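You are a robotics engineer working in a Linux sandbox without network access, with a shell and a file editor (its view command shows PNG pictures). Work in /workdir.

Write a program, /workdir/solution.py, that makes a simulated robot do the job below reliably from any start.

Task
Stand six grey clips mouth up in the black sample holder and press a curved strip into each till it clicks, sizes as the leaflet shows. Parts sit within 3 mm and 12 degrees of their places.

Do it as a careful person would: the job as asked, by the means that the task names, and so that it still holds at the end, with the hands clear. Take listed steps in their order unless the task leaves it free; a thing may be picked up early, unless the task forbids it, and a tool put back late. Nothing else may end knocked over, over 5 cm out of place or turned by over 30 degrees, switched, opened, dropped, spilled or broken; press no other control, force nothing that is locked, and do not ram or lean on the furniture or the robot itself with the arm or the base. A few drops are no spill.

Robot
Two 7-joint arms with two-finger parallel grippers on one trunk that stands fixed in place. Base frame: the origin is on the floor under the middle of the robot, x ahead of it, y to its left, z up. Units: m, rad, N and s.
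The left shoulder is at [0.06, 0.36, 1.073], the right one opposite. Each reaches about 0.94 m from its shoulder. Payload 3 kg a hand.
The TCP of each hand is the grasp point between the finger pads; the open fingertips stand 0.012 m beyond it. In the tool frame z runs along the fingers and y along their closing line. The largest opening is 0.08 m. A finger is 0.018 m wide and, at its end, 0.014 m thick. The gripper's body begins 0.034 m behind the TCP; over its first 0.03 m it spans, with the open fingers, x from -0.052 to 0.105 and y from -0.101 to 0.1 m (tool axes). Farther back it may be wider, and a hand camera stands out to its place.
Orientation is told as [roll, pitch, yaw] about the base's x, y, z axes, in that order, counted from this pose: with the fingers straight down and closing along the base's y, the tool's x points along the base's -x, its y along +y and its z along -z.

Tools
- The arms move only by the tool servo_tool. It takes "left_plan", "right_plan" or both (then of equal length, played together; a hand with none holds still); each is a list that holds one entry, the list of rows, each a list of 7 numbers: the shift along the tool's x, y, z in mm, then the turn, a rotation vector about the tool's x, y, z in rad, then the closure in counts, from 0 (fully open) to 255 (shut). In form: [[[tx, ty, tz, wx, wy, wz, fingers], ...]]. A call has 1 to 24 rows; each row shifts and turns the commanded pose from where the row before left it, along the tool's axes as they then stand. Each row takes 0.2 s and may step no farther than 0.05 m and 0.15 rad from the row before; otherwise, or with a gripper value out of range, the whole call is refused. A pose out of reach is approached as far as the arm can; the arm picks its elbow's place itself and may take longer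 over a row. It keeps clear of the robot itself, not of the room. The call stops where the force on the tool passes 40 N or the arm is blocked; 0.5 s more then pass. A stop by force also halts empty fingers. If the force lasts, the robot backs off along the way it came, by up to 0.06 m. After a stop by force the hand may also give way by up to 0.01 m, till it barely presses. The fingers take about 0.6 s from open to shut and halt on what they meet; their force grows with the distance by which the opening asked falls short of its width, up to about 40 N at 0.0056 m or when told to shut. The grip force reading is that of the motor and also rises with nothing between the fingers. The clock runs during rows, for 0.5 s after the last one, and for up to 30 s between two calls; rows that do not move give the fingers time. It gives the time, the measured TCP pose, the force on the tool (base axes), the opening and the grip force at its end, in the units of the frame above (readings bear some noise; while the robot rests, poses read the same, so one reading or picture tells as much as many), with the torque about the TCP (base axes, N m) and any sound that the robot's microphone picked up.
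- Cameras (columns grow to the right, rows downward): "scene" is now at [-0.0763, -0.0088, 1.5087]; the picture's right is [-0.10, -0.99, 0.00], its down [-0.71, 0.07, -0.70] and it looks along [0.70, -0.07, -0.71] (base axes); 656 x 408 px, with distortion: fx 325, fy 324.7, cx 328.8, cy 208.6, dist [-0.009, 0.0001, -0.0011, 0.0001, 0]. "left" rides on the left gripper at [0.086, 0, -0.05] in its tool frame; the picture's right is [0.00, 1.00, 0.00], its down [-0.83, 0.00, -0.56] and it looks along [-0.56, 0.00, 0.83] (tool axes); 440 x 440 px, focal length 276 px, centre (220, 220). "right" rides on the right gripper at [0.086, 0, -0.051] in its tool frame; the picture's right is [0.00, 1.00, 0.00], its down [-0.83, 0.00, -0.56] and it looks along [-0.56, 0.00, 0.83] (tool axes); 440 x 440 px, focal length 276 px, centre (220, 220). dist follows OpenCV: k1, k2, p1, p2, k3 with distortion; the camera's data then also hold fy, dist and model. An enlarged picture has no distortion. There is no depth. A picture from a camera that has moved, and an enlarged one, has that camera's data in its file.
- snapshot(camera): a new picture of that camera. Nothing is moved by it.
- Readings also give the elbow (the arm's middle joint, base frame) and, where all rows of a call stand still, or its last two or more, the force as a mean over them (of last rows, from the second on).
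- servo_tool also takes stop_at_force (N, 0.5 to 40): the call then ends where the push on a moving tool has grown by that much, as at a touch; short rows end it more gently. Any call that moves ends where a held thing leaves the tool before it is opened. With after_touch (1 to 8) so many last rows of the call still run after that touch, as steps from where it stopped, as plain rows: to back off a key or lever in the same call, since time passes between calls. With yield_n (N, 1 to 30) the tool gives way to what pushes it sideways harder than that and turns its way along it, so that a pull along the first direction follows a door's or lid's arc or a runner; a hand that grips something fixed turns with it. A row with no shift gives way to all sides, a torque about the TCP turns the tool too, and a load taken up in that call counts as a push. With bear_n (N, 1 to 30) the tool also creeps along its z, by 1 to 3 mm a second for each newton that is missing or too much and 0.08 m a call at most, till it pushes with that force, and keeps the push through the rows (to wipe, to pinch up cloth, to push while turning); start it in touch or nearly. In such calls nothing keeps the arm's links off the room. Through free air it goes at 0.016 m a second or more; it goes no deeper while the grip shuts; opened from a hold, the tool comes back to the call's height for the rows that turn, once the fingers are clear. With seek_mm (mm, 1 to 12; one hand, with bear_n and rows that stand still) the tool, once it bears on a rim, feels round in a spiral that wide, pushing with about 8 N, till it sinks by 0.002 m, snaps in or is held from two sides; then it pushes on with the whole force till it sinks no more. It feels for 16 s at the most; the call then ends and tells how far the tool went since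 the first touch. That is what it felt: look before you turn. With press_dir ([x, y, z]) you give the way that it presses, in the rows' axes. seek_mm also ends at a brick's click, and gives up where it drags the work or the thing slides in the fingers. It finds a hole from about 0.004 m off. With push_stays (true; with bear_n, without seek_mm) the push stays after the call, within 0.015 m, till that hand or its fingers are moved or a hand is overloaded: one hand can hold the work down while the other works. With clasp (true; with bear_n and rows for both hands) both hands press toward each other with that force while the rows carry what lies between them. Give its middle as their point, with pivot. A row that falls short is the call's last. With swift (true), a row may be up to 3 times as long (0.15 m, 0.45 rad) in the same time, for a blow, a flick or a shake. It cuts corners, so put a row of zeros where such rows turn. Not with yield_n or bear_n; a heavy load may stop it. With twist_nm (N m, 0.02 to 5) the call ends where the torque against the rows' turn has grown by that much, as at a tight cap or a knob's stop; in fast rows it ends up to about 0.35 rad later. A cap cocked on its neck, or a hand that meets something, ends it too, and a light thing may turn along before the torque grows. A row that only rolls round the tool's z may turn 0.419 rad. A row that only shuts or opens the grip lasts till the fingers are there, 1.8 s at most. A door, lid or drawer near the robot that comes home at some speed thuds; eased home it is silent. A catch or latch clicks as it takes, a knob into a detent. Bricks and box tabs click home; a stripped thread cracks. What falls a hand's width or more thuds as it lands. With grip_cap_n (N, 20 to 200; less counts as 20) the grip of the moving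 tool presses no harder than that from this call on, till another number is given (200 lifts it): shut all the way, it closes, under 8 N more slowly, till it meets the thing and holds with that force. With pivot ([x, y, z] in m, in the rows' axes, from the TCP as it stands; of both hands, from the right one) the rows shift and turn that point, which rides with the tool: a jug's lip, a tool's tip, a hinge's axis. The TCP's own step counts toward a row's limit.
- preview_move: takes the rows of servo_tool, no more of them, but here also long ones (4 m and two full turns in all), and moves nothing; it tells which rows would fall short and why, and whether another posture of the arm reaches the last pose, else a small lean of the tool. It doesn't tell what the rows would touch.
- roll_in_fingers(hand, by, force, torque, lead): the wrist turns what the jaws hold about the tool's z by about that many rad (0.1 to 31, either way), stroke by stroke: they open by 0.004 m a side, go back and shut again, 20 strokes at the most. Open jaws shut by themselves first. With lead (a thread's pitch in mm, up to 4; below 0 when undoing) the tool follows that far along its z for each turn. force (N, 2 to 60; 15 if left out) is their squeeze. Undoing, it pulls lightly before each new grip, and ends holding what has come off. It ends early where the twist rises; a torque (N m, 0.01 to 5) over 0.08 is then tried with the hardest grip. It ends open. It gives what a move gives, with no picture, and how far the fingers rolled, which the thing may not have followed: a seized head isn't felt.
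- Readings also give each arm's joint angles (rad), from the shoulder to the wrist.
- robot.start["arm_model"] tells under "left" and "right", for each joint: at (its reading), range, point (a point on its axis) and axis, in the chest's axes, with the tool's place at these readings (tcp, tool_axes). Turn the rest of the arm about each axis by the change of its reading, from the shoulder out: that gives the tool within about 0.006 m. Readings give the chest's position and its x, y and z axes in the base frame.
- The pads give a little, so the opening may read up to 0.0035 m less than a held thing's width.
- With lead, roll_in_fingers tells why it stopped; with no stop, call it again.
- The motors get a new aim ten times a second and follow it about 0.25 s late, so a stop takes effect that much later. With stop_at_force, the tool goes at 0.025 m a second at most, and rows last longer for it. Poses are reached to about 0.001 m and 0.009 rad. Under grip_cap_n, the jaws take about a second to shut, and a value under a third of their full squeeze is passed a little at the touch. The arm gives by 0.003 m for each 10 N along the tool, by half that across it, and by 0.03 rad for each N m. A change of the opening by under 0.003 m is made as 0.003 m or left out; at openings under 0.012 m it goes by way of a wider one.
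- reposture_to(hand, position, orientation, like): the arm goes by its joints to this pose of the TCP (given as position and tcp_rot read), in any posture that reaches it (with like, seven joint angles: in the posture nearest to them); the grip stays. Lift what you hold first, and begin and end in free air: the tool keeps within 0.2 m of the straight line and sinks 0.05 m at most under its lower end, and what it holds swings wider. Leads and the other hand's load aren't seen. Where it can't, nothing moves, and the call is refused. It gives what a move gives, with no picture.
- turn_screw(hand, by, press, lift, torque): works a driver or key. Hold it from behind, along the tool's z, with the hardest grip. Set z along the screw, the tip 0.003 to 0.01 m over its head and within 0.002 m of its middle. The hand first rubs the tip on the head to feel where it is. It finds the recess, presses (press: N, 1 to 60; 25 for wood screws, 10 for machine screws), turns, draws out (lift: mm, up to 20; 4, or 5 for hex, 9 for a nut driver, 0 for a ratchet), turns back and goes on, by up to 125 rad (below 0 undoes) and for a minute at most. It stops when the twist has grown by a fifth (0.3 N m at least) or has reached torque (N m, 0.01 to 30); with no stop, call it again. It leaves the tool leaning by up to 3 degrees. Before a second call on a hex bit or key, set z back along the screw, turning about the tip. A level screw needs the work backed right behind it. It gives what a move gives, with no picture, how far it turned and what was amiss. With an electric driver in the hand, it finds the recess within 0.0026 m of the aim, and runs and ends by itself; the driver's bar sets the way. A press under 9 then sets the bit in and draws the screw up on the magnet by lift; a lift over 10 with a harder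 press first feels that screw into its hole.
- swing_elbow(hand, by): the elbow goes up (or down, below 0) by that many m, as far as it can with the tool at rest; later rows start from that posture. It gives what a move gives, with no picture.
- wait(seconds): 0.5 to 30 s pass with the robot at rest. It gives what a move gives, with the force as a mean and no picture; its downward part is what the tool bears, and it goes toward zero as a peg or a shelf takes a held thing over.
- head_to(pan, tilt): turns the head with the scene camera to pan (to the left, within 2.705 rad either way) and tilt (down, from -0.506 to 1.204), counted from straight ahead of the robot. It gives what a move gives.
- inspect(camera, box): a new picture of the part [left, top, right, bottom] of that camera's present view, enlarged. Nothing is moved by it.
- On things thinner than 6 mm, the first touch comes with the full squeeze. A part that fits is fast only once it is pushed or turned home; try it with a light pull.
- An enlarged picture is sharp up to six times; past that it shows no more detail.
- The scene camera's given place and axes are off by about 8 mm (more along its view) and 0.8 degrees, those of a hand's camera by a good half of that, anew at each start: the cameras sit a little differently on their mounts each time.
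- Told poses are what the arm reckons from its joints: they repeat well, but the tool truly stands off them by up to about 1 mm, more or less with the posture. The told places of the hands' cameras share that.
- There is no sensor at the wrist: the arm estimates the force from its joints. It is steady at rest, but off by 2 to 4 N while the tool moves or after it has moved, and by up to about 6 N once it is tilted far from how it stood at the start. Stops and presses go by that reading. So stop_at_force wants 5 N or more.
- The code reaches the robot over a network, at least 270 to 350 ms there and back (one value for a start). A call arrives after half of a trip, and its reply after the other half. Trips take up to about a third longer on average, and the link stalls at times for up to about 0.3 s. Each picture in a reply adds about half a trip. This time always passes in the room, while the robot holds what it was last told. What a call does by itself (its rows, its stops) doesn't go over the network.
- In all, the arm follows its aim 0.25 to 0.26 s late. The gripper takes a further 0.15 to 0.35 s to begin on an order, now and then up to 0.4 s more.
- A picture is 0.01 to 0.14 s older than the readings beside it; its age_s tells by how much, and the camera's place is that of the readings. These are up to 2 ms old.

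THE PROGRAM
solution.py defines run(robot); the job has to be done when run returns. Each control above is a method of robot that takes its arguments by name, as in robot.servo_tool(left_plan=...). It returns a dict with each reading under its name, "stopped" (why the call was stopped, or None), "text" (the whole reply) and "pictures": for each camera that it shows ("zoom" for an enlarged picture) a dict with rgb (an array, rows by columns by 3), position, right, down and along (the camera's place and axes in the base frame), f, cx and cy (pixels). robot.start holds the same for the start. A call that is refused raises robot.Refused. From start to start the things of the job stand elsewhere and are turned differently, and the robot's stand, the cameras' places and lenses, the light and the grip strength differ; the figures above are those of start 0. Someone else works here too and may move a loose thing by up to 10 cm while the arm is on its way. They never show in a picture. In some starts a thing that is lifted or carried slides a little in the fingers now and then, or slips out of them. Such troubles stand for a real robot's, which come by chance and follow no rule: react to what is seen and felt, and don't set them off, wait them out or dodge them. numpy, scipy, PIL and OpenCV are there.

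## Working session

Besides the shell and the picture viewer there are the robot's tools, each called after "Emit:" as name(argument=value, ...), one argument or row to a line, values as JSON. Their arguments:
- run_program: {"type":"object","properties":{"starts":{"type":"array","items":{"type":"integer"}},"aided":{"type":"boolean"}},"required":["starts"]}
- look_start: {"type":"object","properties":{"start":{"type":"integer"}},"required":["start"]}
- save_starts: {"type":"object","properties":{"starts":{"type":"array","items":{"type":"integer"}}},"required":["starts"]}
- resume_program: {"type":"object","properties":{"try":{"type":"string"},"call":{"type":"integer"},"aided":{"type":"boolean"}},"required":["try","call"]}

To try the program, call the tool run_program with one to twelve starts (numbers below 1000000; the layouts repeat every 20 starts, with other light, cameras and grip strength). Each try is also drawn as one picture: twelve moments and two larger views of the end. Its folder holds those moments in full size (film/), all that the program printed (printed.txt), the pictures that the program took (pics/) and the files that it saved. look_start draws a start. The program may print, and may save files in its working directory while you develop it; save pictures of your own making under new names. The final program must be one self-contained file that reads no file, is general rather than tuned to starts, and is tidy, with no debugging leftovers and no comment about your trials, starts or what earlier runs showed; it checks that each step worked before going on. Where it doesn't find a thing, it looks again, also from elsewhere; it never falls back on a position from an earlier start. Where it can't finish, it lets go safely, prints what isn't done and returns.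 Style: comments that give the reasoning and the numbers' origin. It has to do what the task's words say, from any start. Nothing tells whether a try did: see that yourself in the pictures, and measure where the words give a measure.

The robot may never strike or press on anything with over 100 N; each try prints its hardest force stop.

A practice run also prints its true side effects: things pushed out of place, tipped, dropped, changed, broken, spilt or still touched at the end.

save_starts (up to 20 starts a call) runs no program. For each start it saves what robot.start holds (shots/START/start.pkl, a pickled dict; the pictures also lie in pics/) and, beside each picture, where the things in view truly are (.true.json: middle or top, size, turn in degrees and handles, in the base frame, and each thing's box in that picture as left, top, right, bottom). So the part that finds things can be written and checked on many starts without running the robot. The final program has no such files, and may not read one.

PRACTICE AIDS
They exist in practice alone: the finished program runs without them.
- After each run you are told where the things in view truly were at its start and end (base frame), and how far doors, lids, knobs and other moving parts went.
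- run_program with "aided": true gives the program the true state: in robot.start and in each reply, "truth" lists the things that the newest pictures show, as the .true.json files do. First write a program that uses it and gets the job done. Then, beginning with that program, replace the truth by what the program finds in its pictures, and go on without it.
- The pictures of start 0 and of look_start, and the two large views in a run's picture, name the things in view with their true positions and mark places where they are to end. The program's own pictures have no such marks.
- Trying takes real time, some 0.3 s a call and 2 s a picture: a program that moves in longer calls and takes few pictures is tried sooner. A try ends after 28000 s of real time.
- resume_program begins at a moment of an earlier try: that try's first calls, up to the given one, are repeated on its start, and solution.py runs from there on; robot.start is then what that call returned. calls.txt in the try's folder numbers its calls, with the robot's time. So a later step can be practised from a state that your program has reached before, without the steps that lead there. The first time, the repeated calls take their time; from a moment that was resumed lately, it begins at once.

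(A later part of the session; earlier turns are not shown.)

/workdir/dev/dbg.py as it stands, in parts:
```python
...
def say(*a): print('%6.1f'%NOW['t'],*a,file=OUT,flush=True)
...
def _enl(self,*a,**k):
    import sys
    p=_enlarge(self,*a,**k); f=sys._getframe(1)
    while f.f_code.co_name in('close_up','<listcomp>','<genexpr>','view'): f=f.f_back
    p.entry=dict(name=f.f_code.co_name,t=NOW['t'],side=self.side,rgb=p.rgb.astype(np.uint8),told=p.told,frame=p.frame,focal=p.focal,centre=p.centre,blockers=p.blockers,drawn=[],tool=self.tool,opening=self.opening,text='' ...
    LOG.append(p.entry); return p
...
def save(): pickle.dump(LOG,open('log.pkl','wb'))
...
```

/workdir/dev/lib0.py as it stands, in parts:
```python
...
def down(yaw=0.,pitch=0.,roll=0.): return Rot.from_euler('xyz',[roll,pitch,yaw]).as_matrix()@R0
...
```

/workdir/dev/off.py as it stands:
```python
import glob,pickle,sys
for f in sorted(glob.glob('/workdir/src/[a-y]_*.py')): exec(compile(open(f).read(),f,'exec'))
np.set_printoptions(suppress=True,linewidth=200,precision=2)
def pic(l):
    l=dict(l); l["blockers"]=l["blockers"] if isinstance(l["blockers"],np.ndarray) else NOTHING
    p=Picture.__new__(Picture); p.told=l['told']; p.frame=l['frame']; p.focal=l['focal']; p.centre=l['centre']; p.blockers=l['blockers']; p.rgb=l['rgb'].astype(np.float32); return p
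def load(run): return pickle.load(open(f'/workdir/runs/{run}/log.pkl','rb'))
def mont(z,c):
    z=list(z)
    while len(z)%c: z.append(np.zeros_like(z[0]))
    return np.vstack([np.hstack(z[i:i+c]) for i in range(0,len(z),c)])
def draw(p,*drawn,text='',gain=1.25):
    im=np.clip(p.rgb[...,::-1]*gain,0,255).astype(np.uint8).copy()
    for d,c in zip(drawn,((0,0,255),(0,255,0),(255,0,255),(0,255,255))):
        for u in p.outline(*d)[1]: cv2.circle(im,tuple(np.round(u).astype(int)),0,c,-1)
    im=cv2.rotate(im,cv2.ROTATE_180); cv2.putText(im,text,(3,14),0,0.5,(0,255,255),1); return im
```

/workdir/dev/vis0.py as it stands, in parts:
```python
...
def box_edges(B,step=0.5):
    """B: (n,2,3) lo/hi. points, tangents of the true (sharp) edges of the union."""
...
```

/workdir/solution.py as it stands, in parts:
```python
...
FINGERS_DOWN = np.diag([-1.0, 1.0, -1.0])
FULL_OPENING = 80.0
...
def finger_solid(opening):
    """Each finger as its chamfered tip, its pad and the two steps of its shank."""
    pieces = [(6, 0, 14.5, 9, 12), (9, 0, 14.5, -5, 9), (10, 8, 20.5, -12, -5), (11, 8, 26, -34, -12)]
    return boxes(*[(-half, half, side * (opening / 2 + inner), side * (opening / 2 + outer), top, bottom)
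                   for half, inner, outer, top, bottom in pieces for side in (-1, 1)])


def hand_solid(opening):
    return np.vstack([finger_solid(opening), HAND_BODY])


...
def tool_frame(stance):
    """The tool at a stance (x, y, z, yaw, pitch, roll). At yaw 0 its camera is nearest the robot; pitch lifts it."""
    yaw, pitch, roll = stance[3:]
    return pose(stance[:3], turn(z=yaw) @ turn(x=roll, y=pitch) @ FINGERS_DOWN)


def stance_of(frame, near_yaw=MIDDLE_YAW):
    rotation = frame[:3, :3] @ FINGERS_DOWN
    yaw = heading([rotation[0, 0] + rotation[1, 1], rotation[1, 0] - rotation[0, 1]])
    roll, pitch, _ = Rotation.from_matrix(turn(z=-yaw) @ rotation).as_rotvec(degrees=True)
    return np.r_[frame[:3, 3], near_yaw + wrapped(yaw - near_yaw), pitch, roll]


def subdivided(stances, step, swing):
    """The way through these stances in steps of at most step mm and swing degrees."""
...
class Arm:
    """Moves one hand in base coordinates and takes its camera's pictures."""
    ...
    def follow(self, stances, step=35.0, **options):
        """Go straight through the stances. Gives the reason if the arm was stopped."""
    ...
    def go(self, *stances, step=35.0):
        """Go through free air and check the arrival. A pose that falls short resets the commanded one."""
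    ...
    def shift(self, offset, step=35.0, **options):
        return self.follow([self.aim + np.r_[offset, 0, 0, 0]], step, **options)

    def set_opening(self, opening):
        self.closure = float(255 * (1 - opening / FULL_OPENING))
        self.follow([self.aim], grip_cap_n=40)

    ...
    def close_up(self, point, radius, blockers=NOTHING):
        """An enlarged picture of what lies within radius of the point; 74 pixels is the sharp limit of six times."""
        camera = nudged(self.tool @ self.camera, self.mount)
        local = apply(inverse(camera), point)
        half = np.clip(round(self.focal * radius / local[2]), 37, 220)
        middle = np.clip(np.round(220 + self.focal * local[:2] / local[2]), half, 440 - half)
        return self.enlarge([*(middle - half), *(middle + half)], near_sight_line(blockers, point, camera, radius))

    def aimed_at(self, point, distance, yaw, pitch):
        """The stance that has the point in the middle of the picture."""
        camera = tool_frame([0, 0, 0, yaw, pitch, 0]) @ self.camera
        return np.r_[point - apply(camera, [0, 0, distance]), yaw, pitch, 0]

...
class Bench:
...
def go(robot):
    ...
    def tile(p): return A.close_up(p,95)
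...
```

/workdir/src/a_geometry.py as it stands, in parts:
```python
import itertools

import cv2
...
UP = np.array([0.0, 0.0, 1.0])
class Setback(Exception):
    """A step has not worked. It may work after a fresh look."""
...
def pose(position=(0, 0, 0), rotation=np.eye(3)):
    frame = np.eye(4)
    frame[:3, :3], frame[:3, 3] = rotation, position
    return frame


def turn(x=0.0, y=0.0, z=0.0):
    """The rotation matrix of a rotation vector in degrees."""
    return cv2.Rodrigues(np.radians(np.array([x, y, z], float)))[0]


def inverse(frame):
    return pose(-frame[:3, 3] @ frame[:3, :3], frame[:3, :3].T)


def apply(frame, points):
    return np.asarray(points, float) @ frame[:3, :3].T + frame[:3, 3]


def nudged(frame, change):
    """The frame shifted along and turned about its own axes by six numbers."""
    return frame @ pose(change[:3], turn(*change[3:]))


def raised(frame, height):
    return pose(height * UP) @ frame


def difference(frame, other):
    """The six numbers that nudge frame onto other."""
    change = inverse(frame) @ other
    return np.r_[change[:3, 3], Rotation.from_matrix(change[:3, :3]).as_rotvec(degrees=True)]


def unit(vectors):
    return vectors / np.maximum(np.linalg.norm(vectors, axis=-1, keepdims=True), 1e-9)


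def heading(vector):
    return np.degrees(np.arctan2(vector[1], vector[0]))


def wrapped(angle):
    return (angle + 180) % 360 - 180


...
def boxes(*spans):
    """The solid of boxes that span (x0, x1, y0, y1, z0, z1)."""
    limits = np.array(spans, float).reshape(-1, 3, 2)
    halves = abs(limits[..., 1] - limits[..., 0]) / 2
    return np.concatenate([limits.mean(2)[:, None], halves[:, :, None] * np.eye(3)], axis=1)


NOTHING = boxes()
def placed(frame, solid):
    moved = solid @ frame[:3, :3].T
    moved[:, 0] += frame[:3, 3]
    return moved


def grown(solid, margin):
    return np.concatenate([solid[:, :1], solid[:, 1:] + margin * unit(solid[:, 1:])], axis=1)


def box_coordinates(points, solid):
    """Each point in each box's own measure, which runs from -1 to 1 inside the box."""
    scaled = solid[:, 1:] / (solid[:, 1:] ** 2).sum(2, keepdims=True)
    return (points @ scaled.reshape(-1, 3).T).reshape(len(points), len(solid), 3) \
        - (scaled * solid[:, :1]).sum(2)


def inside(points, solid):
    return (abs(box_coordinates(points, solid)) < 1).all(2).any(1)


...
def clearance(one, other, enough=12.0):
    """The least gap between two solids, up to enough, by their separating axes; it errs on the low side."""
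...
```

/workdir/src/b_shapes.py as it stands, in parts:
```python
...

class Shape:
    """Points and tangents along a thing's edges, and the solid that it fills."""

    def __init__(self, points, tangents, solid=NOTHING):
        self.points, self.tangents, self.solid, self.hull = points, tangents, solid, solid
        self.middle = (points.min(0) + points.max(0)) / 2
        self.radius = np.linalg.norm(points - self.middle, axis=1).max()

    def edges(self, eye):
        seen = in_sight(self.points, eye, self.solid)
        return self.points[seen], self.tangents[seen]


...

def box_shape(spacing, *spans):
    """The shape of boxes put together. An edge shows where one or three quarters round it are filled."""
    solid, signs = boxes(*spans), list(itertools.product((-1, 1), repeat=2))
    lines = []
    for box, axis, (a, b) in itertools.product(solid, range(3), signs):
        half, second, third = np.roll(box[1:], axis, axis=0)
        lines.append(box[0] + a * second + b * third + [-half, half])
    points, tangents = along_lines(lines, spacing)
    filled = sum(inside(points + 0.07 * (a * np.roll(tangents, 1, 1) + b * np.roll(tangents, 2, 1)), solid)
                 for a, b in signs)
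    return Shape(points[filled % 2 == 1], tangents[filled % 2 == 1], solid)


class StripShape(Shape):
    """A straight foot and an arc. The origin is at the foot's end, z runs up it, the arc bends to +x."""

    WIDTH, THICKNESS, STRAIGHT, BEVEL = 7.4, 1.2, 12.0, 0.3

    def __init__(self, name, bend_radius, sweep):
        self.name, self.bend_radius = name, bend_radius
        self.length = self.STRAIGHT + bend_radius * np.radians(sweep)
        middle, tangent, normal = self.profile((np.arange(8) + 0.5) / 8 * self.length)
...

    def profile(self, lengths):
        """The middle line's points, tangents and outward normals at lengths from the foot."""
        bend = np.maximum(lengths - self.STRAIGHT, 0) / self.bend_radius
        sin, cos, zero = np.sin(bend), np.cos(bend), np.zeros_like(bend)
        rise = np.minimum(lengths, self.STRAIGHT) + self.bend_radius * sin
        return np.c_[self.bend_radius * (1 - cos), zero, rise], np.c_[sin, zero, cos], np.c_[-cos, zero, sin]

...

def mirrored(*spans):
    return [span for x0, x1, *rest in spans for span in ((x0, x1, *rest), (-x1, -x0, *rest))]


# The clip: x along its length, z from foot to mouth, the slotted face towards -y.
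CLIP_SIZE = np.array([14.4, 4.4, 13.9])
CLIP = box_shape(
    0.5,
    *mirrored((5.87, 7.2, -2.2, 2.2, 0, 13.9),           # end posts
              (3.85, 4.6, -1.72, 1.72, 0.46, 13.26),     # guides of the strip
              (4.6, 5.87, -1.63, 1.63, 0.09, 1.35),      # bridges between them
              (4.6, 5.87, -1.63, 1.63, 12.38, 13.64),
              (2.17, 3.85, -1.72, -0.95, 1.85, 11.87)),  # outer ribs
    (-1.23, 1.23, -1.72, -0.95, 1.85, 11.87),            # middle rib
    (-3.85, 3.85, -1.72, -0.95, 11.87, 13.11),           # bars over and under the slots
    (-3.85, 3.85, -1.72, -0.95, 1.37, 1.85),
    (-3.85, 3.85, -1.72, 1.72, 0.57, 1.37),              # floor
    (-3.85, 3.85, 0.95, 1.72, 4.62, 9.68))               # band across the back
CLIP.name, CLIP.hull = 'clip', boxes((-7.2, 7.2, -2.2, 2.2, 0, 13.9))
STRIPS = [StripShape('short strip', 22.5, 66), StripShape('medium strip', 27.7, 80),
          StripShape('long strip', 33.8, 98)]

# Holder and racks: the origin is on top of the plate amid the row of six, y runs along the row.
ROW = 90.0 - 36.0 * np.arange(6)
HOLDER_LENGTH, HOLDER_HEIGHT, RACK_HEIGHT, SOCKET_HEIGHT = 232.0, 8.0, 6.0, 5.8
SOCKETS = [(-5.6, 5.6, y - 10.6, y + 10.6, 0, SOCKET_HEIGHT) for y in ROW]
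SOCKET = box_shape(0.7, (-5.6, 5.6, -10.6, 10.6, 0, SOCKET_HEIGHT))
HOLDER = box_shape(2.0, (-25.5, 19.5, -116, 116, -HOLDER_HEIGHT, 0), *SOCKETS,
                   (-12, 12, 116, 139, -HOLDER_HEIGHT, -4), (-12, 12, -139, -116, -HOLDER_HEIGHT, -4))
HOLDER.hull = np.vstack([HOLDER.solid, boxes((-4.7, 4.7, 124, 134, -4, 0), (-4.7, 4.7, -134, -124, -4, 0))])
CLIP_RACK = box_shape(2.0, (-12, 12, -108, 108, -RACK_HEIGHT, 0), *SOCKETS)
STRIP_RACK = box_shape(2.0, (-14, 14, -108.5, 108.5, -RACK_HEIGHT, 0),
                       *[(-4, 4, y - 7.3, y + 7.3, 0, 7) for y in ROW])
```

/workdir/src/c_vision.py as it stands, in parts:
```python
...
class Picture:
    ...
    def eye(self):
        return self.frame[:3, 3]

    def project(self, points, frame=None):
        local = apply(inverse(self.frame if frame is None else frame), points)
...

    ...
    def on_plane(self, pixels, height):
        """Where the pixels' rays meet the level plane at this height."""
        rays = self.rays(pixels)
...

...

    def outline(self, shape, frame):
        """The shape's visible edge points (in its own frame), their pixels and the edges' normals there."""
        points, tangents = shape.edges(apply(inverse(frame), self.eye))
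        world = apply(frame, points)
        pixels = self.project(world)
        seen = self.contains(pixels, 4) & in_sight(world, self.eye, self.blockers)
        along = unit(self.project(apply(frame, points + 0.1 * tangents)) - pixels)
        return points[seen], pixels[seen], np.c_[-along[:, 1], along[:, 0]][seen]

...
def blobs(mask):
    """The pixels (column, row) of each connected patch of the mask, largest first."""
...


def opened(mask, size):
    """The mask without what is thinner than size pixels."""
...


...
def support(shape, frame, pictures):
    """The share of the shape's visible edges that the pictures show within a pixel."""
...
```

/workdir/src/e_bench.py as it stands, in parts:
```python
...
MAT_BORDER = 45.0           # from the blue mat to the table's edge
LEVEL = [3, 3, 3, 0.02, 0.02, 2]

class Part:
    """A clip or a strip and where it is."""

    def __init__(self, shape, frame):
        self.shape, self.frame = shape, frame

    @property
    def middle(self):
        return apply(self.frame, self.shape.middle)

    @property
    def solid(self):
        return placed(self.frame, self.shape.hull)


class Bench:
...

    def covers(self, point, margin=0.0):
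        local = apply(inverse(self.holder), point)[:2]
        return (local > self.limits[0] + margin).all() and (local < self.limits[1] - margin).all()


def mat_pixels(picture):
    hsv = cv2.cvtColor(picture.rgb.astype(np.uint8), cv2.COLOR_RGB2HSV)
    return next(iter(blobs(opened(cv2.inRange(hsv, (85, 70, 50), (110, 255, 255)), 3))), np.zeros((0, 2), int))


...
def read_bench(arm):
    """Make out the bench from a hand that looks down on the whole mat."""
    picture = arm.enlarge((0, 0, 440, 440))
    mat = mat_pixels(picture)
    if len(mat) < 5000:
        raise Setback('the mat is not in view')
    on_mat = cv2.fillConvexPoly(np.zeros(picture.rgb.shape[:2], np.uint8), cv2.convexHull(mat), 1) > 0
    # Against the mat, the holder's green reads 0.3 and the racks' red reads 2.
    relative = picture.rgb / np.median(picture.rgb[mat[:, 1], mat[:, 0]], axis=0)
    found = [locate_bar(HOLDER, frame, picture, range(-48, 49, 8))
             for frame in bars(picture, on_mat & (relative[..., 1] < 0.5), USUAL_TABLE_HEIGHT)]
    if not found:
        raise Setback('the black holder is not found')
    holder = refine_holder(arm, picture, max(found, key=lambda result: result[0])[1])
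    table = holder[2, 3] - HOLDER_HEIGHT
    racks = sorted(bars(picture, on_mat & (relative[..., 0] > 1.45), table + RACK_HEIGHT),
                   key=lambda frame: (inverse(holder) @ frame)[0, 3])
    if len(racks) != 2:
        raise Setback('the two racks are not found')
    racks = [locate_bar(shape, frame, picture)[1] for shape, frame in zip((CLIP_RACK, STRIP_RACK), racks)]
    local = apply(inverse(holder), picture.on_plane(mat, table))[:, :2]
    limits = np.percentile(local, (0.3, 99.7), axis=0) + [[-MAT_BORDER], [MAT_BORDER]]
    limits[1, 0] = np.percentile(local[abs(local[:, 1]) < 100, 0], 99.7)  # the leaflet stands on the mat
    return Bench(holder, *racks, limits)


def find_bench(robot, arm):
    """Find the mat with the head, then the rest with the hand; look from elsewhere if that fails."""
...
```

View /workdir/pics/m.png

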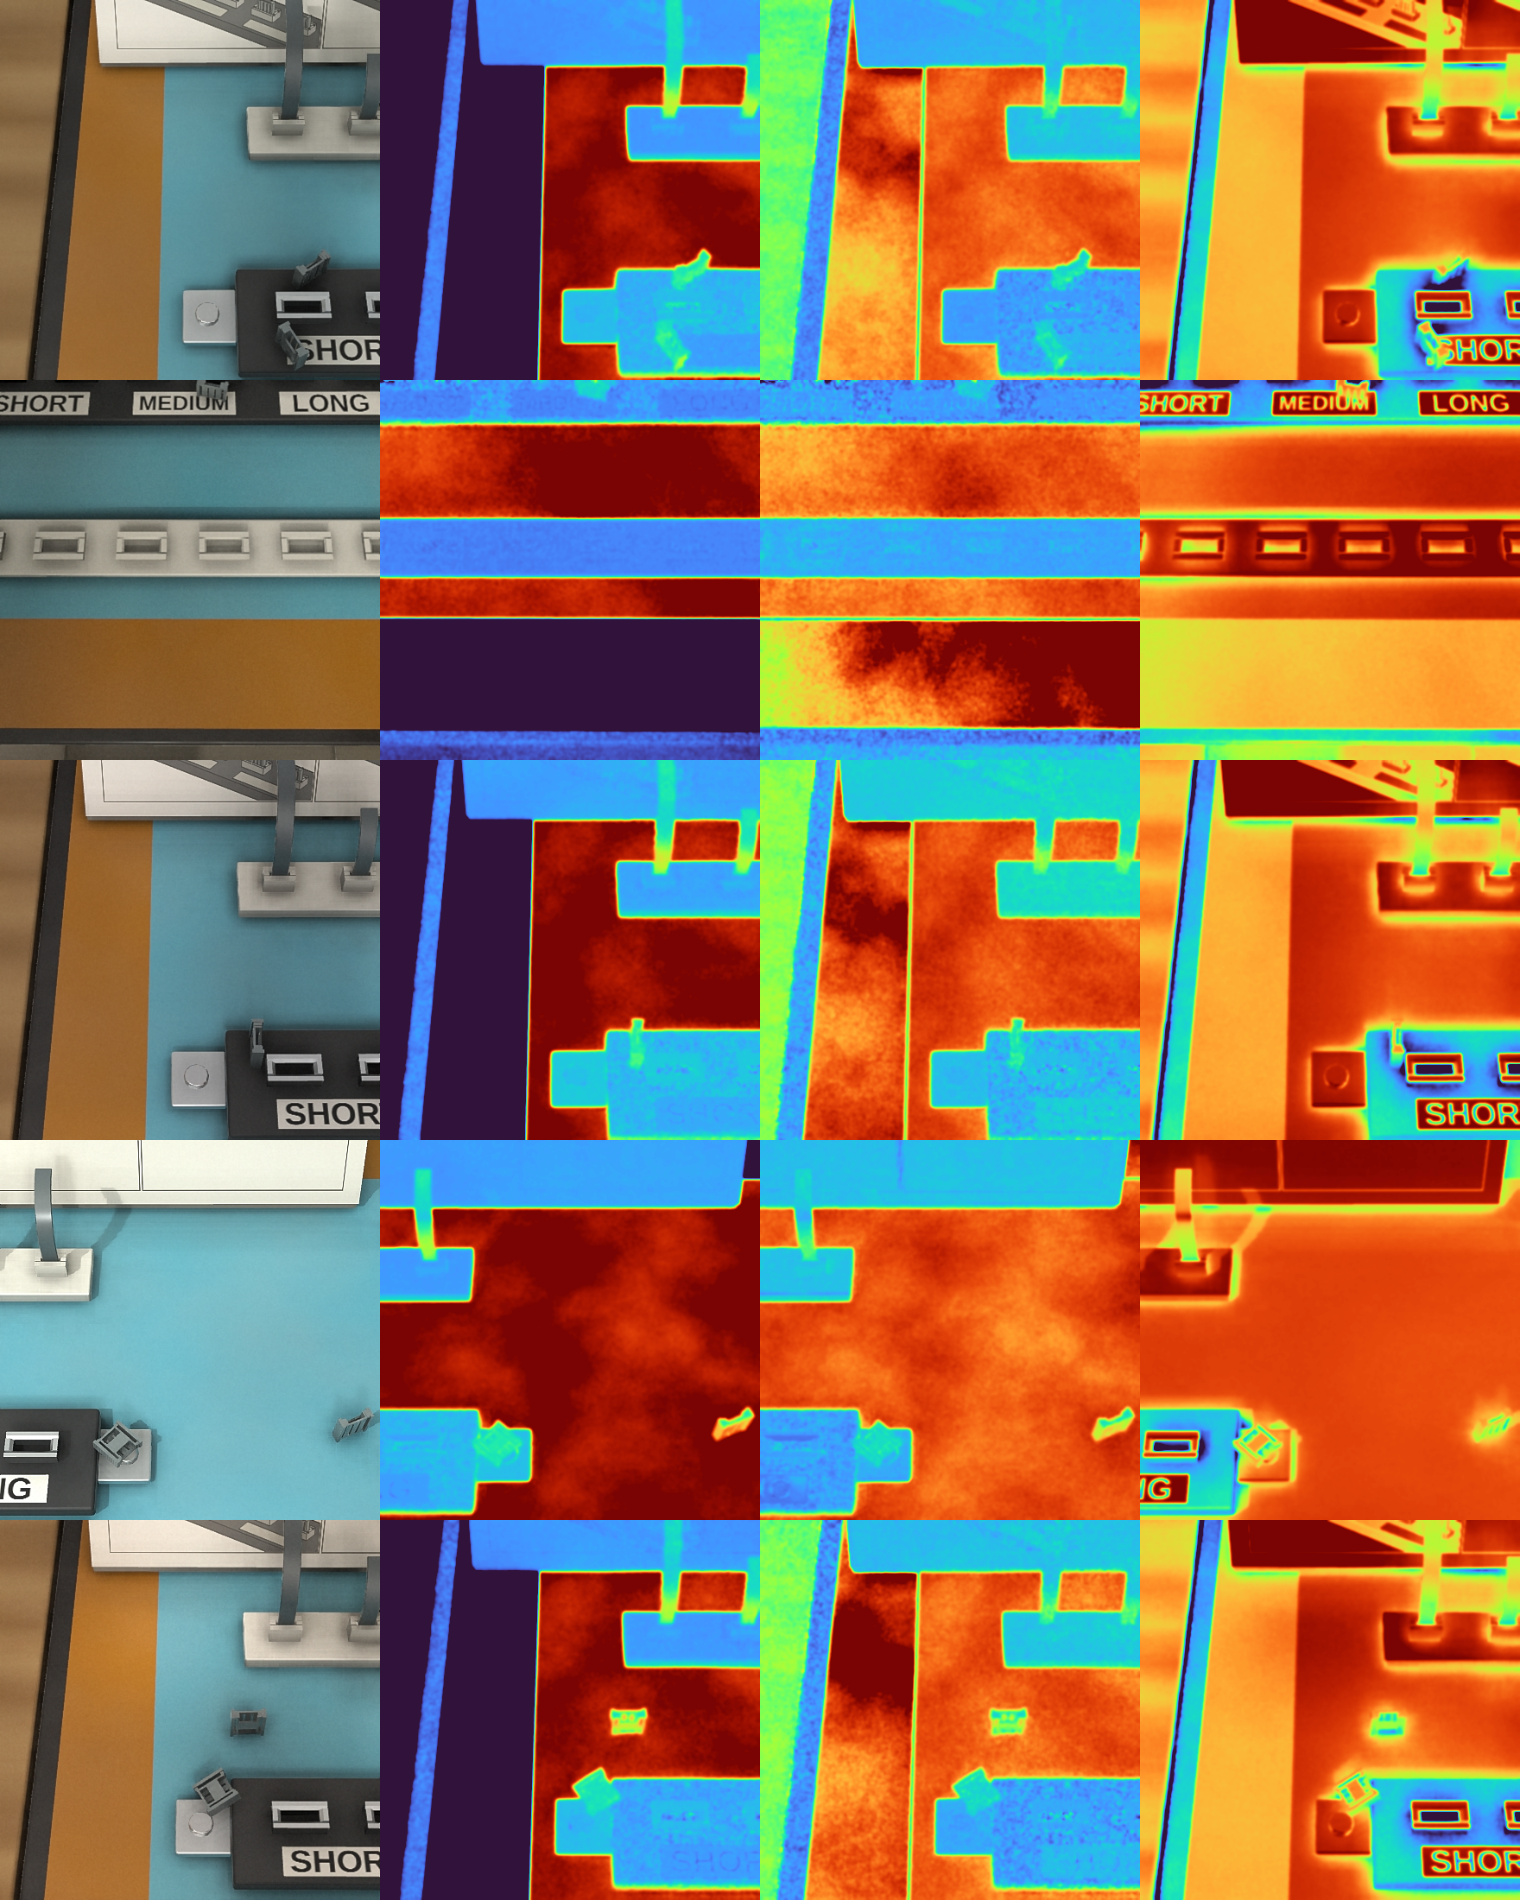

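```bash
cd /workdir && python3 - <<'EOF'
s=open('src/a_geometry.py').read()
s=s.replace("import itertools\n","import collections\nimport heapq\nimport itertools\n")
s=s.replace('''def box_coordinates(points, solid):''','''def corners(solid):
    return solid[:, :1] + np.array(list(itertools.product((-1, 1), repeat=3))) @ solid[:, 1:]


def box_coordinates(points, solid):''')
s=s.replace('''def unit(vectors):''','''def angle_between(frame, other):
    return np.linalg.norm(difference(frame, other)[3:])


def unit(vectors):''')
open('src/a_geometry.py','w').write(s)

s=open('src/b_shapes.py').read()
s=s.replace('''class Shape:
''','''# A way to grip a part: the closing line, the width, and points (one per square mm) that the pads can press on.
Pinch = collections.namedtuple('Pinch', 'line width touch')


class Shape:
''')
a=s.index('class StripShape'); b=s.index('    def profile(')
s=s[:a]+'''def mirrored(*spans):
    return [span for x0, x1, *rest in spans for span in ((x0, x1, *rest), (-x1, -x0, *rest))]


class ClipShape(Shape):
    """The origin is under the foot, x runs along the clip, z up to its mouth; the slotted face looks to -y.

    Like a strip it has: pinches, the first being the one to fit it with; the tool's grip_point on it and the
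    free_foot that the fingers must leave bare for that; and its rests, as (tips still needed, side up).
    """

    name, size = 'clip', np.array([14.4, 4.4, 13.9])
    grip_point, free_foot = np.array([0, 0, 13.5]), 7.3
    rests = [(0, UP), *[(1, side * axis) for axis in np.eye(3)[:2] for side in (-1, 1)], (2, -UP)]

    def __init__(self):
        super().__init__(*box_edges(
            0.5,
            *mirrored((5.87, 7.2, -2.2, 2.2, 0, 13.9),           # end posts
                      (3.85, 4.6, -1.72, 1.72, 0.46, 13.26),     # guides of the strip
                      (4.6, 5.87, -1.63, 1.63, 0.09, 1.35),      # bridges between them
                      (4.6, 5.87, -1.63, 1.63, 12.38, 13.64),
                      (2.17, 3.85, -1.72, -0.95, 1.85, 11.87)),  # outer ribs
            (-1.23, 1.23, -1.72, -0.95, 1.85, 11.87),            # middle rib
            (-3.85, 3.85, -1.72, -0.95, 11.87, 13.11),           # bars over and under the slots
            (-3.85, 3.85, -1.72, -0.95, 1.37, 1.85),
            (-3.85, 3.85, -1.72, 1.72, 0.57, 1.37),              # floor
            (-3.85, 3.85, 0.95, 1.72, 4.62, 9.68)))              # band across the back
        self.hull = boxes((-7.2, 7.2, -2.2, 2.2, 0, 13.9))
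        cells = np.mgrid[-6.5:7, -1.5:2, 0.45:13.9].reshape(3, -1).T
        self.pinches = [Pinch(-axis, width, np.unique(cells + np.outer((self.middle - cells) @ axis, axis), axis=0))
                        for axis, width in zip(np.eye(3), self.size)]


class StripShape(Shape):
    """A straight foot and an arc. The origin is at the foot's end, z runs up it, the arc bends to +x."""

    WIDTH, THICKNESS, STRAIGHT, BEVEL = 7.4, 1.2, 12.0, 0.3
    grip_point, free_foot = np.array([2.2, 0, 22.0]), 15.8

    def __init__(self, name, bend_radius, sweep):
        self.name, self.bend_radius = name, bend_radius
        self.length = self.STRAIGHT + bend_radius * np.radians(sweep)
        middle, tangent, normal = self.profile((np.arange(8) + 0.5) / 8 * self.length)
        side = np.array([0.0, 1.0, 0.0])
        across = np.tile(side * self.WIDTH / 2, (8, 1))
        super().__init__(np.vstack([middle + across, middle - across]), np.vstack([tangent, tangent]),
                         np.stack([middle, normal * self.THICKNESS / 2, across, tangent * self.length / 16], 1))
        line = self.profile(np.arange(0, self.length, 0.5))[0]
        bulge = np.cross(unit(line[-1]), side)
        self.pinches = [Pinch(side, self.WIDTH, line)]
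        self.rests = [(0, bulge), (1, side), (1, -side), (2, -bulge)]

'''+s[b:]
a=s.index('def mirrored(*spans):',s.index('def profile(')); b=s.index('STRIPS = [')
s=s[:a]+'CLIP = ClipShape()\n'+s[b:]
s=s.replace('''def box_shape(spacing, *spans):
    """The shape of boxes put together. An edge shows where one or three quarters round it are filled."""''','''def box_edges(spacing, *spans):
    """Points, tangents and solid of boxes put together. An edge has one or three quarters round it filled."""''')
s=s.replace("return Shape(points[filled % 2 == 1], tangents[filled % 2 == 1], solid)","return points[filled % 2 == 1], tangents[filled % 2 == 1], solid")
a=s.index('SOCKET = box_shape')
s=s[:a]+'''SOCKET = Shape(*box_edges(0.7, (-5.6, 5.6, -10.6, 10.6, 0, SOCKET_HEIGHT)))
HOLDER = Shape(*box_edges(2.0, (-25.5, 19.5, -116, 116, -HOLDER_HEIGHT, 0), *SOCKETS,
                          (-12, 12, 116, 139, -HOLDER_HEIGHT, -4), (-12, 12, -139, -116, -HOLDER_HEIGHT, -4)))
HOLDER.hull = np.vstack([HOLDER.solid, boxes((-4.7, 4.7, 124, 134, -4, 0), (-4.7, 4.7, -134, -124, -4, 0))])
CLIP_RACK = Shape(*box_edges(2.0, (-12, 12, -108, 108, -RACK_HEIGHT, 0), *SOCKETS))
STRIP_RACK = Shape(*box_edges(2.0, (-14, 14, -108.5, 108.5, -RACK_HEIGHT, 0),
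                              *[(-4, 4, y - 7.3, y + 7.3, 0, 7) for y in ROW]))


def resting(shape, up, yaw, spot):
    """The frame of a part that rests on the spot with this side up."""
    rotation = turn(z=yaw) @ Rotation.align_vectors([UP], [up])[0].as_matrix()
    middle = rotation @ shape.middle
    return pose(spot - [middle[0], middle[1], (corners(shape.hull) @ up).min()], rotation)


'''
s=s.replace("HOLDER_LENGTH, HOLDER_HEIGHT, RACK_HEIGHT, SOCKET_HEIGHT = 232.0, 8.0","HOLDER_HEIGHT, RACK_HEIGHT, SOCKET_HEIGHT = 8.0")
open('src/b_shapes.py','w').write(s)

s=open('src/c_vision.py').read()
s=s.replace('''    def outline(self, shape, frame):''','''    def covered_by(self, solid):
        mask = np.zeros(self.rgb.shape[:2], np.uint8)
        for pixels in np.round(self.project(corners(solid))).astype(np.int32):
            cv2.fillConvexPoly(mask, cv2.convexHull(pixels), 1)
        return mask > 0

    def outline(self, shape, frame):''')
open('src/c_vision.py','w').write(s)

s=open('src/e_bench.py').read()
s=s.replace('''def mat_pixels(picture):
    hsv = cv2.cvtColor(picture.rgb.astype(np.uint8), cv2.COLOR_RGB2HSV)
    return next(iter(blobs(opened(cv2.inRange(hsv, (85, 70, 50), (110, 255, 255)), 3))), np.zeros((0, 2), int))
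''','''def blue(picture):
    hsv = cv2.cvtColor(picture.rgb.astype(np.uint8), cv2.COLOR_RGB2HSV)
    return opened(cv2.inRange(hsv, (85, 70, 50), (110, 255, 255)), 3)


def mat_pixels(picture):
    return next(iter(blobs(blue(picture))), np.zeros((0, 2), int))
''')
s=s.replace('''    local = apply(inverse(holder), picture.on_plane(mat, table))[:, :2]
''','''    local = apply(inverse(holder), picture.on_plane(np.argwhere(on_mat & blue(picture))[:, ::-1], table))[:, :2]
''')
s=s.replace('''    @property
    def solid(self):
        return placed(self.frame, self.shape.hull)
''','''    @property
    def solid(self):
        return placed(self.frame, self.shape.hull)

    @property
    def rest(self):
        """The nearest of its shape's rests."""
        return max(self.shape.rests, key=lambda rest: self.frame[2, :3] @ rest[1])
''')
s=s.replace('''    def __init__(self, shape, frame):
        self.shape, self.frame = shape, frame
''','''    def __init__(self, shape, frame):
        self.shape, self.frame = shape, frame
        self.socket = None  # where it has been fitted
''')
s=s.replace('''    def covers(self, point, margin=0.0):
        local = apply(inverse(self.holder), point)[:2]
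        return (local > self.limits[0] + margin).all() and (local < self.limits[1] - margin).all()
''','''    def covers(self, points, margin):
        local = apply(inverse(self.holder), points)[..., :2]
        return ((local > self.limits[0] + margin) & (local < self.limits[1] - margin)).all(-1)

    def socket(self, index):
        return self.holder @ pose([0, ROW[index], 0])

    def goal(self, shape, index):
        """Where the leaflet wants a part: the clip's slots face the labels and the strip bends away from them."""
        return self.socket(index) @ (pose(rotation=turn(z=-90)) if shape is CLIP else pose(STRIP_SEAT * UP))

    def fitted(self, index, clip):
        """The clip, or else the strip, that has been fitted at this socket."""
        return next((part for part in self.parts if part.socket == index and (part.shape is CLIP) == clip), None)

    def loose(self, shape):
        return [part for part in self.parts if part.shape is shape and part.socket is None]
''')
s=s.replace('''LEVEL = [3,''','''STRIP_SEAT, MOUTH = 1.0, 13.2  # heights in a clip: of a strip's end after the click, and of the slot's lips
LEVEL = [3,''')
open('src/e_bench.py','w').write(s)
EOF
cat > src/f_worker.py <<'EOF'
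# ---------------------------------------------------------------------------
# Moving about the bench, picking and placing
# ---------------------------------------------------------------------------

PLAY = 8.0        # how much wider than a part the fingers open
HOVER = 35.0      # height over a grip from which the part is looked at once more
TRAVEL_GAP = 8.0  # room kept on long moves
TOUCH = 6.0       # N; the force estimate wanders by up to 4 N

# How the hand holds a part: the pinch, and the tool's frame in the part's frame.
Grip = collections.namedtuple('Grip', 'pinch tool')


def at_height(stance, height):
    return np.r_[stance[:2], height, stance[3:]]


def gripping_solid(pinch):
    return np.vstack([finger_solid(pinch.width), hand_solid(pinch.width + PLAY)])


class Worker:
    """The working arm, with what it holds and the bench that it must keep clear of."""

    def __init__(self, arm, bench):
        self.arm, self.bench = arm, bench
        self.part = self.grip = None

    @property
    def held_frame(self):
        return self.arm.tool @ inverse(self.grip.tool)

    def gap(self, stances):
        """The least room along a way, for the hand and its load."""
        load = placed(inverse(self.grip.tool), self.part.shape.hull) if self.part else NOTHING
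        solid, obstacles = np.vstack([hand_solid(self.arm.opening), load]), self.bench.obstacles([self.part])
        return min(clearance(placed(tool_frame(stance), solid), obstacles) for stance in subdivided(stances, 12, 5))

    def route(self, goal):
        """Straight if that is free; else up, across and down, if need be turning amid the bench."""
        start = self.arm.aim
        if self.gap([start, goal]) >= TRAVEL_GAP:
            return [goal]
        hub = self.bench.spot(*self.bench.limits.mean(0) - [50, 0])[:2]
        for rise, detour in sorted(itertools.product(range(0, 220, 15), (0, 60)), key=sum):
            ends = [at_height(stance, max(start[2], goal[2]) + rise) for stance in (start, goal)]
            across = [ends[0], *[np.r_[hub, end[2:]] for end in ends if detour], ends[1]]
            if self.gap(across) >= TRAVEL_GAP and self.gap([ends[1], goal]) > 0.5:
                return [ends[0], *across, ends[1], goal]  # repeated stances are pauses that keep the corners sharp
        return None

    def travel(self, goal):
        way = self.route(goal)
        if way is None or not self.arm.reaches(way):
            raise Setback('there is no free way for the hand')
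        self.arm.go(*way)
        self.check_load()

    def view(self, point, yaw):
        """Go where the hand camera sees the point from this side. Tells whether there is such a place."""
        for distance, pitch in ((160, -8), (190, 0), (230, 12)):
            stance = self.arm.aimed_at(point, distance, self.bench.yaw + yaw, pitch)
            if self.gap([stance]) >= TRAVEL_GAP and (way := self.route(stance)) and self.arm.reaches(way):
                self.arm.go(*way)
                return True
        return False

    def holds(self, pinch):
        """The pads give, so a grip reads about 0.8 mm under the part's width."""
        return -2.2 < self.arm.opening - pinch.width < 0.8

    def check_load(self):
        if self.part and not self.holds(self.grip.pinch):
            raise Setback(f'the {self.part.shape.name} has slipped')

    def lower(self, depth, step=2.0):
        """Go down till something is touched. Gives how far the hand went."""
        start = self.arm.tool[2, 3]
        self.arm.shift(-depth * UP, step, stop_at_force=TOUCH)
        return start - self.arm.tool[2, 3]

    def align(self, tool, point, tolerance):
        """Bring a point (in tool axes) to where it lies at this tool frame.

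        The arm lands on a grid of about 1 mm, a quarter mm short on the side that it came from. So small errors
        are mended by coming back from the other side, and larger ones by whole steps.
        """
        for attempt in range(7):
            error = apply(tool, point) - apply(self.arm.tool, point)
            way = np.sign(error) * (abs(error) > tolerance)
            if not way.any():
                return
            small = (abs(error) < 0.75) & (attempt % 2 == 0)
            goal = self.arm.aim + np.r_[way * np.maximum(np.round(abs(error)), 1) * ~small, 0, 0, 0]
            overshoot = [goal + np.r_[2 * way * small, 0, 0, 0]] if (way * small).any() else []
            self.arm.follow([*overshoot, goal], step=1.5)

    def pick(self, part, grip):
        """Look at the part once more from just above it, grip it and lift it."""
        arm, others = self.arm, self.bench.obstacles([part])
        self.travel(stance_of(raised(part.frame @ grip.tool, HOVER)))
        arm.set_opening(grip.pinch.width + PLAY)
        picture = arm.close_up(part.middle, part.shape.radius + 6, self.bench.things([part]))
        spread = np.r_[np.full(3, 2.0), 0.1 + 3 * abs(part.frame[2, :3])]  # it may have slid or turned, not tilted
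        quality, frame = locate(part.shape, [part.frame], [picture], 5, spread)[0]
        frame = raised(frame, part.middle[2] - apply(frame, part.shape.middle)[2])
        tool = frame @ grip.tool
        if quality < 0.55 or clearance(placed(tool, gripping_solid(grip.pinch)), others) < 0:
            raise Setback(f'the {part.shape.name} is no longer where it was')
        part.frame, stance = frame, stance_of(tool, arm.aim[3])
        above = max(corners(part.solid)[..., 2].max() - stance[2], 0) + 16
        arm.go(at_height(stance, stance[2] + above), step=12)
        self.align(raised(tool, above), np.zeros(3), 0.7)
        if self.lower(depth := arm.tool[2, 3] - stance[2], step=4) < depth - 2:
            raise Setback(f'the fingers have met something beside the {part.shape.name}')
        arm.set_opening(0)
        # Closing centres and squares the part; the hand's other errors stay in the grip.
        self.part = part
        self.grip = Grip(grip.pinch, nudged(grip.tool, difference(tool, arm.tool) * [1, 0, 1, 0, 1, 0]))
        self.check_load()
        if arm.shift(12 * UP, step=4, stop_at_force=15):
            raise Setback(f'the {part.shape.name} is stuck')
        self.check_load()

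    def release(self, lift=30.0):
        """Take the load off the hand, open it and lift it."""
        self.arm.follow([at_height(self.arm.aim, self.arm.tool[2, 3])])
        self.arm.set_opening(self.grip.pinch.width + PLAY)
        self.part = self.grip = None
        self.arm.shift(lift * UP, step=10)

    def put(self, place):
        """Set the held part down by touch."""
        part, tool = self.part, place @ self.grip.tool
        self.travel(stance_of(raised(tool, 12)))
        self.lower(20)
        self.check_load()
        part.frame = place
        self.release()


EOF
cat > src/g_survey.py <<'EOF'
# ---------------------------------------------------------------------------
# Finding the parts
# ---------------------------------------------------------------------------

RACK_LEAN = 3.0  # degrees that a strip leans in its slot, the way it bends


def grey_patches(bench, pictures):
    """Points where the pictures show the parts' bluish grey, the largest patches first.

    In log(green / red) the parts lie about 0.08 above the holder and racks, the mat 0.45 above, its border
    0.45 below. Thin seams between those colours are too narrow to count.
    """
    smooth = [np.log(cv2.GaussianBlur(picture.rgb, (0, 0), 1.5) + 4) for picture in pictures]
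    tints = [logs[..., 1] - logs[..., 0] for logs in smooth]
    holder = placed(bench.holder, HOLDER.solid)
    neutral = np.median(np.concatenate([tint[picture.covered_by(holder)] for tint, picture in zip(tints, pictures)]))
    patches = []
    for picture, tint in zip(pictures, tints):
        pixels = np.indices(tint.shape)[::-1].transpose(1, 2, 0)
        points = picture.on_plane(pixels, bench.height + 5)
        pixel_size = np.linalg.norm(points[len(points) // 2, -1] - points[len(points) // 2, 0]) / tint.shape[1]
        least = np.where(picture.covered_by(grown(bench.fixtures, 1.5)), 0.035, -0.2)
        known = np.vstack([grown(part.solid, 2.5) for part in bench.parts] + [grown(picture.blockers, 2)])
        mask = (tint - neutral > least) & (tint - neutral < 0.3) & bench.covers(points, 8) & ~picture.covered_by(known)
        for blob in blobs(opened(mask, 2 * int(1.3 / pixel_size) + 1)):
            if (area := len(blob) * pixel_size ** 2) > 14:
                patches.append((area, points[blob[:, 1], blob[:, 0]].mean(0)))
    return [point for _, point in sorted(patches, key=lambda patch: -patch[0])]


def settled(bench, part):
    """Take the fit's noise out of a part that rests flat on the table or on the holder."""
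    up = part.frame[:3, :3] @ part.rest[1]
    if up[2] > np.cos(np.radians(4)):
        upright = pose(part.middle) @ pose(rotation=turn(*np.degrees(np.cross(up, UP)))) @ pose(-part.middle)
        part.frame = upright @ part.frame
        lowest = corners(part.solid)[..., 2].min()
        for height in (bench.height, bench.height + HOLDER_HEIGHT):
            if abs(lowest - height) < 1.5:
                part.frame = raised(part.frame, height - lowest)
    return part


def examine(worker, point, shapes):
    """Look at a point from more and more sides till one part in one pose clearly fits best. Gives it, or None."""
    bench, pictures, found = worker.bench, [], []
    on_fixture = inside(point[None], grown(bench.fixtures, 6))[0]
    spot = np.r_[point[:2], bench.height + HOLDER_HEIGHT * on_fixture]
    reach = max(shape.radius for shape in shapes)
    for yaw in (0, 70, -70, 140, 35):
        if worker.view(spot + 5 * UP, yaw):
            pictures.append(worker.arm.close_up(spot + 5 * UP, 1.3 * reach + 9, bench.things()))
        if len(pictures) < 2:
            continue
        found = []
        for shape in shapes:
            guesses = [resting(shape, up, angle, spot) for _, up in shape.rests for angle in range(0, 360, 10)]
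            found += [(quality, Part(shape, frame)) for quality, frame
                      in locate(shape, guesses, pictures, 7 + 0.5 * reach, [2, 2, 2, 8, 8, 8], tries=10, shrink=3)]
        found.sort(key=lambda result: -result[0])
        quality, best = found[0]
        rivals = [value for value, part in found
                  if part.shape is not best.shape or angle_between(part.frame, best.frame) > 30]
        if quality < 0.4 or quality > max(0.65, max(rivals, default=0) + 0.06):
            break
    return settled(bench, found[0][1]) if found and found[0][0] > 0.55 else None


def read_rack(worker):
    """Tell the size of the strip in each slot of the rack, from the front and from half left."""
    bench = worker.bench
    slots = [bench.strip_rack @ pose([0, y, 0], turn(y=RACK_LEAN)) for y in ROW]
    slots = [slot for slot in slots if all(np.linalg.norm((part.frame - slot)[:3, 3]) > 8 for part in bench.parts)]
    views = []
    for yaw in (0, -35):
        worker.travel(worker.arm.aimed_at(apply(bench.strip_rack, [15, 0, 25]), 260, bench.yaw + yaw, 0))
        views.append([worker.arm.close_up(apply(slot, [14, 0, 24]), 38, bench.fixtures) for slot in slots])
    for slot, pictures in zip(slots, zip(*views)):
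        found = [(*locate(shape, [slot], pictures, 5, [1, 1, 1, 1, 2, 2])[0], shape) for shape in STRIPS]
        quality, frame, shape = max(found, key=lambda result: result[0])
        if quality > 0.55:
            bench.parts.append(Part(shape, raised(frame, slot[2, 3] - frame[2, 3])))


def missing_shapes(bench):
    counts = collections.Counter(part.shape for part in bench.parts)
    return [shape for shape in (CLIP, *STRIPS) if counts[shape] < (6 if shape is CLIP else 2)]


def survey(worker):
    """Find the parts that are not yet known, looking from up to three places."""
    bench, arm = worker.bench, worker.arm
    (front, right), (back, left) = bench.limits
    if set(missing_shapes(bench)) - {CLIP}:
        read_rack(worker)
    for side, pitch in ((0, 15), (90, 25), (-90, 0)):
        if not missing_shapes(bench):
            return
        worker.travel(arm.aimed_at(bench.spot((front + back) / 2 + 40, (left + right) / 2 + side), 410,
                                   bench.yaw, pitch))
        tiles = [arm.close_up(bench.spot(x, y), 95)
                 for x in (front + 70, back - 70) for y in np.linspace(right + 75, left - 75, 4)]
        tried = []
        for point in grey_patches(bench, tiles)[:16]:
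            explained = inside(point[None], grown(np.vstack([NOTHING, *[part.solid for part in bench.parts]]), 9))[0]
            if missing_shapes(bench) and not explained and all(np.linalg.norm(point - old) > 9 for old in tried):
                tried.append(point)
                part = examine(worker, point, missing_shapes(bench))
                if part and all(np.linalg.norm(part.middle - other.middle) > 4 for other in bench.parts):
                    bench.parts.append(part)


EOF
cat > src/h_plan.py <<'EOF'
# ---------------------------------------------------------------------------
# Choosing grips and places
# ---------------------------------------------------------------------------

# A part is tipped by a quarter turn about the closing line: gripped with the camera 44 degrees up, it is
# set down with the camera 46 degrees down. The camera then hangs below the fingertips, beyond the table's edge.
TIPPING_PITCH = -46
MOST_LEAN = 48  # degrees from the vertical at which the hand's connector meets the table
PAD_CORNERS = np.array([(-9, 0, 9), (-6, 0, 12), (6, 0, 12), (9, 0, 9)])
PAD_SHIFTS = np.array([(x, 0, z) for x in np.arange(-12, 12.1, 1.5) for z in np.arange(-12, 12.1, 0.75)])


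def grips_for(part, up, pinch, side, pitch, anchor=None, free_foot=1.5):
    """(cost, grip) for the pads' possible places on the part, if the tool is to have this pitch once up points up."""
    across = side * pinch.line
    rotation = np.column_stack([np.cross(across, up), across, up]) @ turn(y=pitch) @ FINGERS_DOWN
    rises = part.frame[2, :3] @ rotation
    if abs(across @ up) > 0.1 or abs(rises[1]) > 0.4 or -rises[2] < np.cos(np.radians(MOST_LEAN)):
        return []
    origins = (pinch.touch.mean(0) if anchor is None else anchor) + (PAD_SHIFTS - [0, 0, 6]) @ rotation.T
    x, _, z = ((pinch.touch - origins[:, None]) @ rotation).transpose(2, 0, 1)
    contact = ((abs(x) < 9) & (z > -5) & (z < 12) & (abs(x) + z < 18)).sum(1)
    pads, body = origins[:, None] + PAD_CORNERS @ rotation.T, corners(part.shape.hull)
    bare_now, bare_then = ((pads @ way).min(1) - (body @ way).min() for way in (part.frame[2, :3], up))
    costs = 0.3 * np.linalg.norm(PAD_SHIFTS, axis=1) + 200 / np.maximum(contact, 1) + 0.08 * abs(pitch)
    return [(costs[index], Grip(pinch, pose(origins[index], rotation)))
            for index in np.nonzero((contact >= 14) & (bare_now >= 1) & (bare_then >= free_foot))[0]]


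def fitting_grips(part):
    """Grips with which the part can go straight to its goal, the camera facing it as the leaflet does."""
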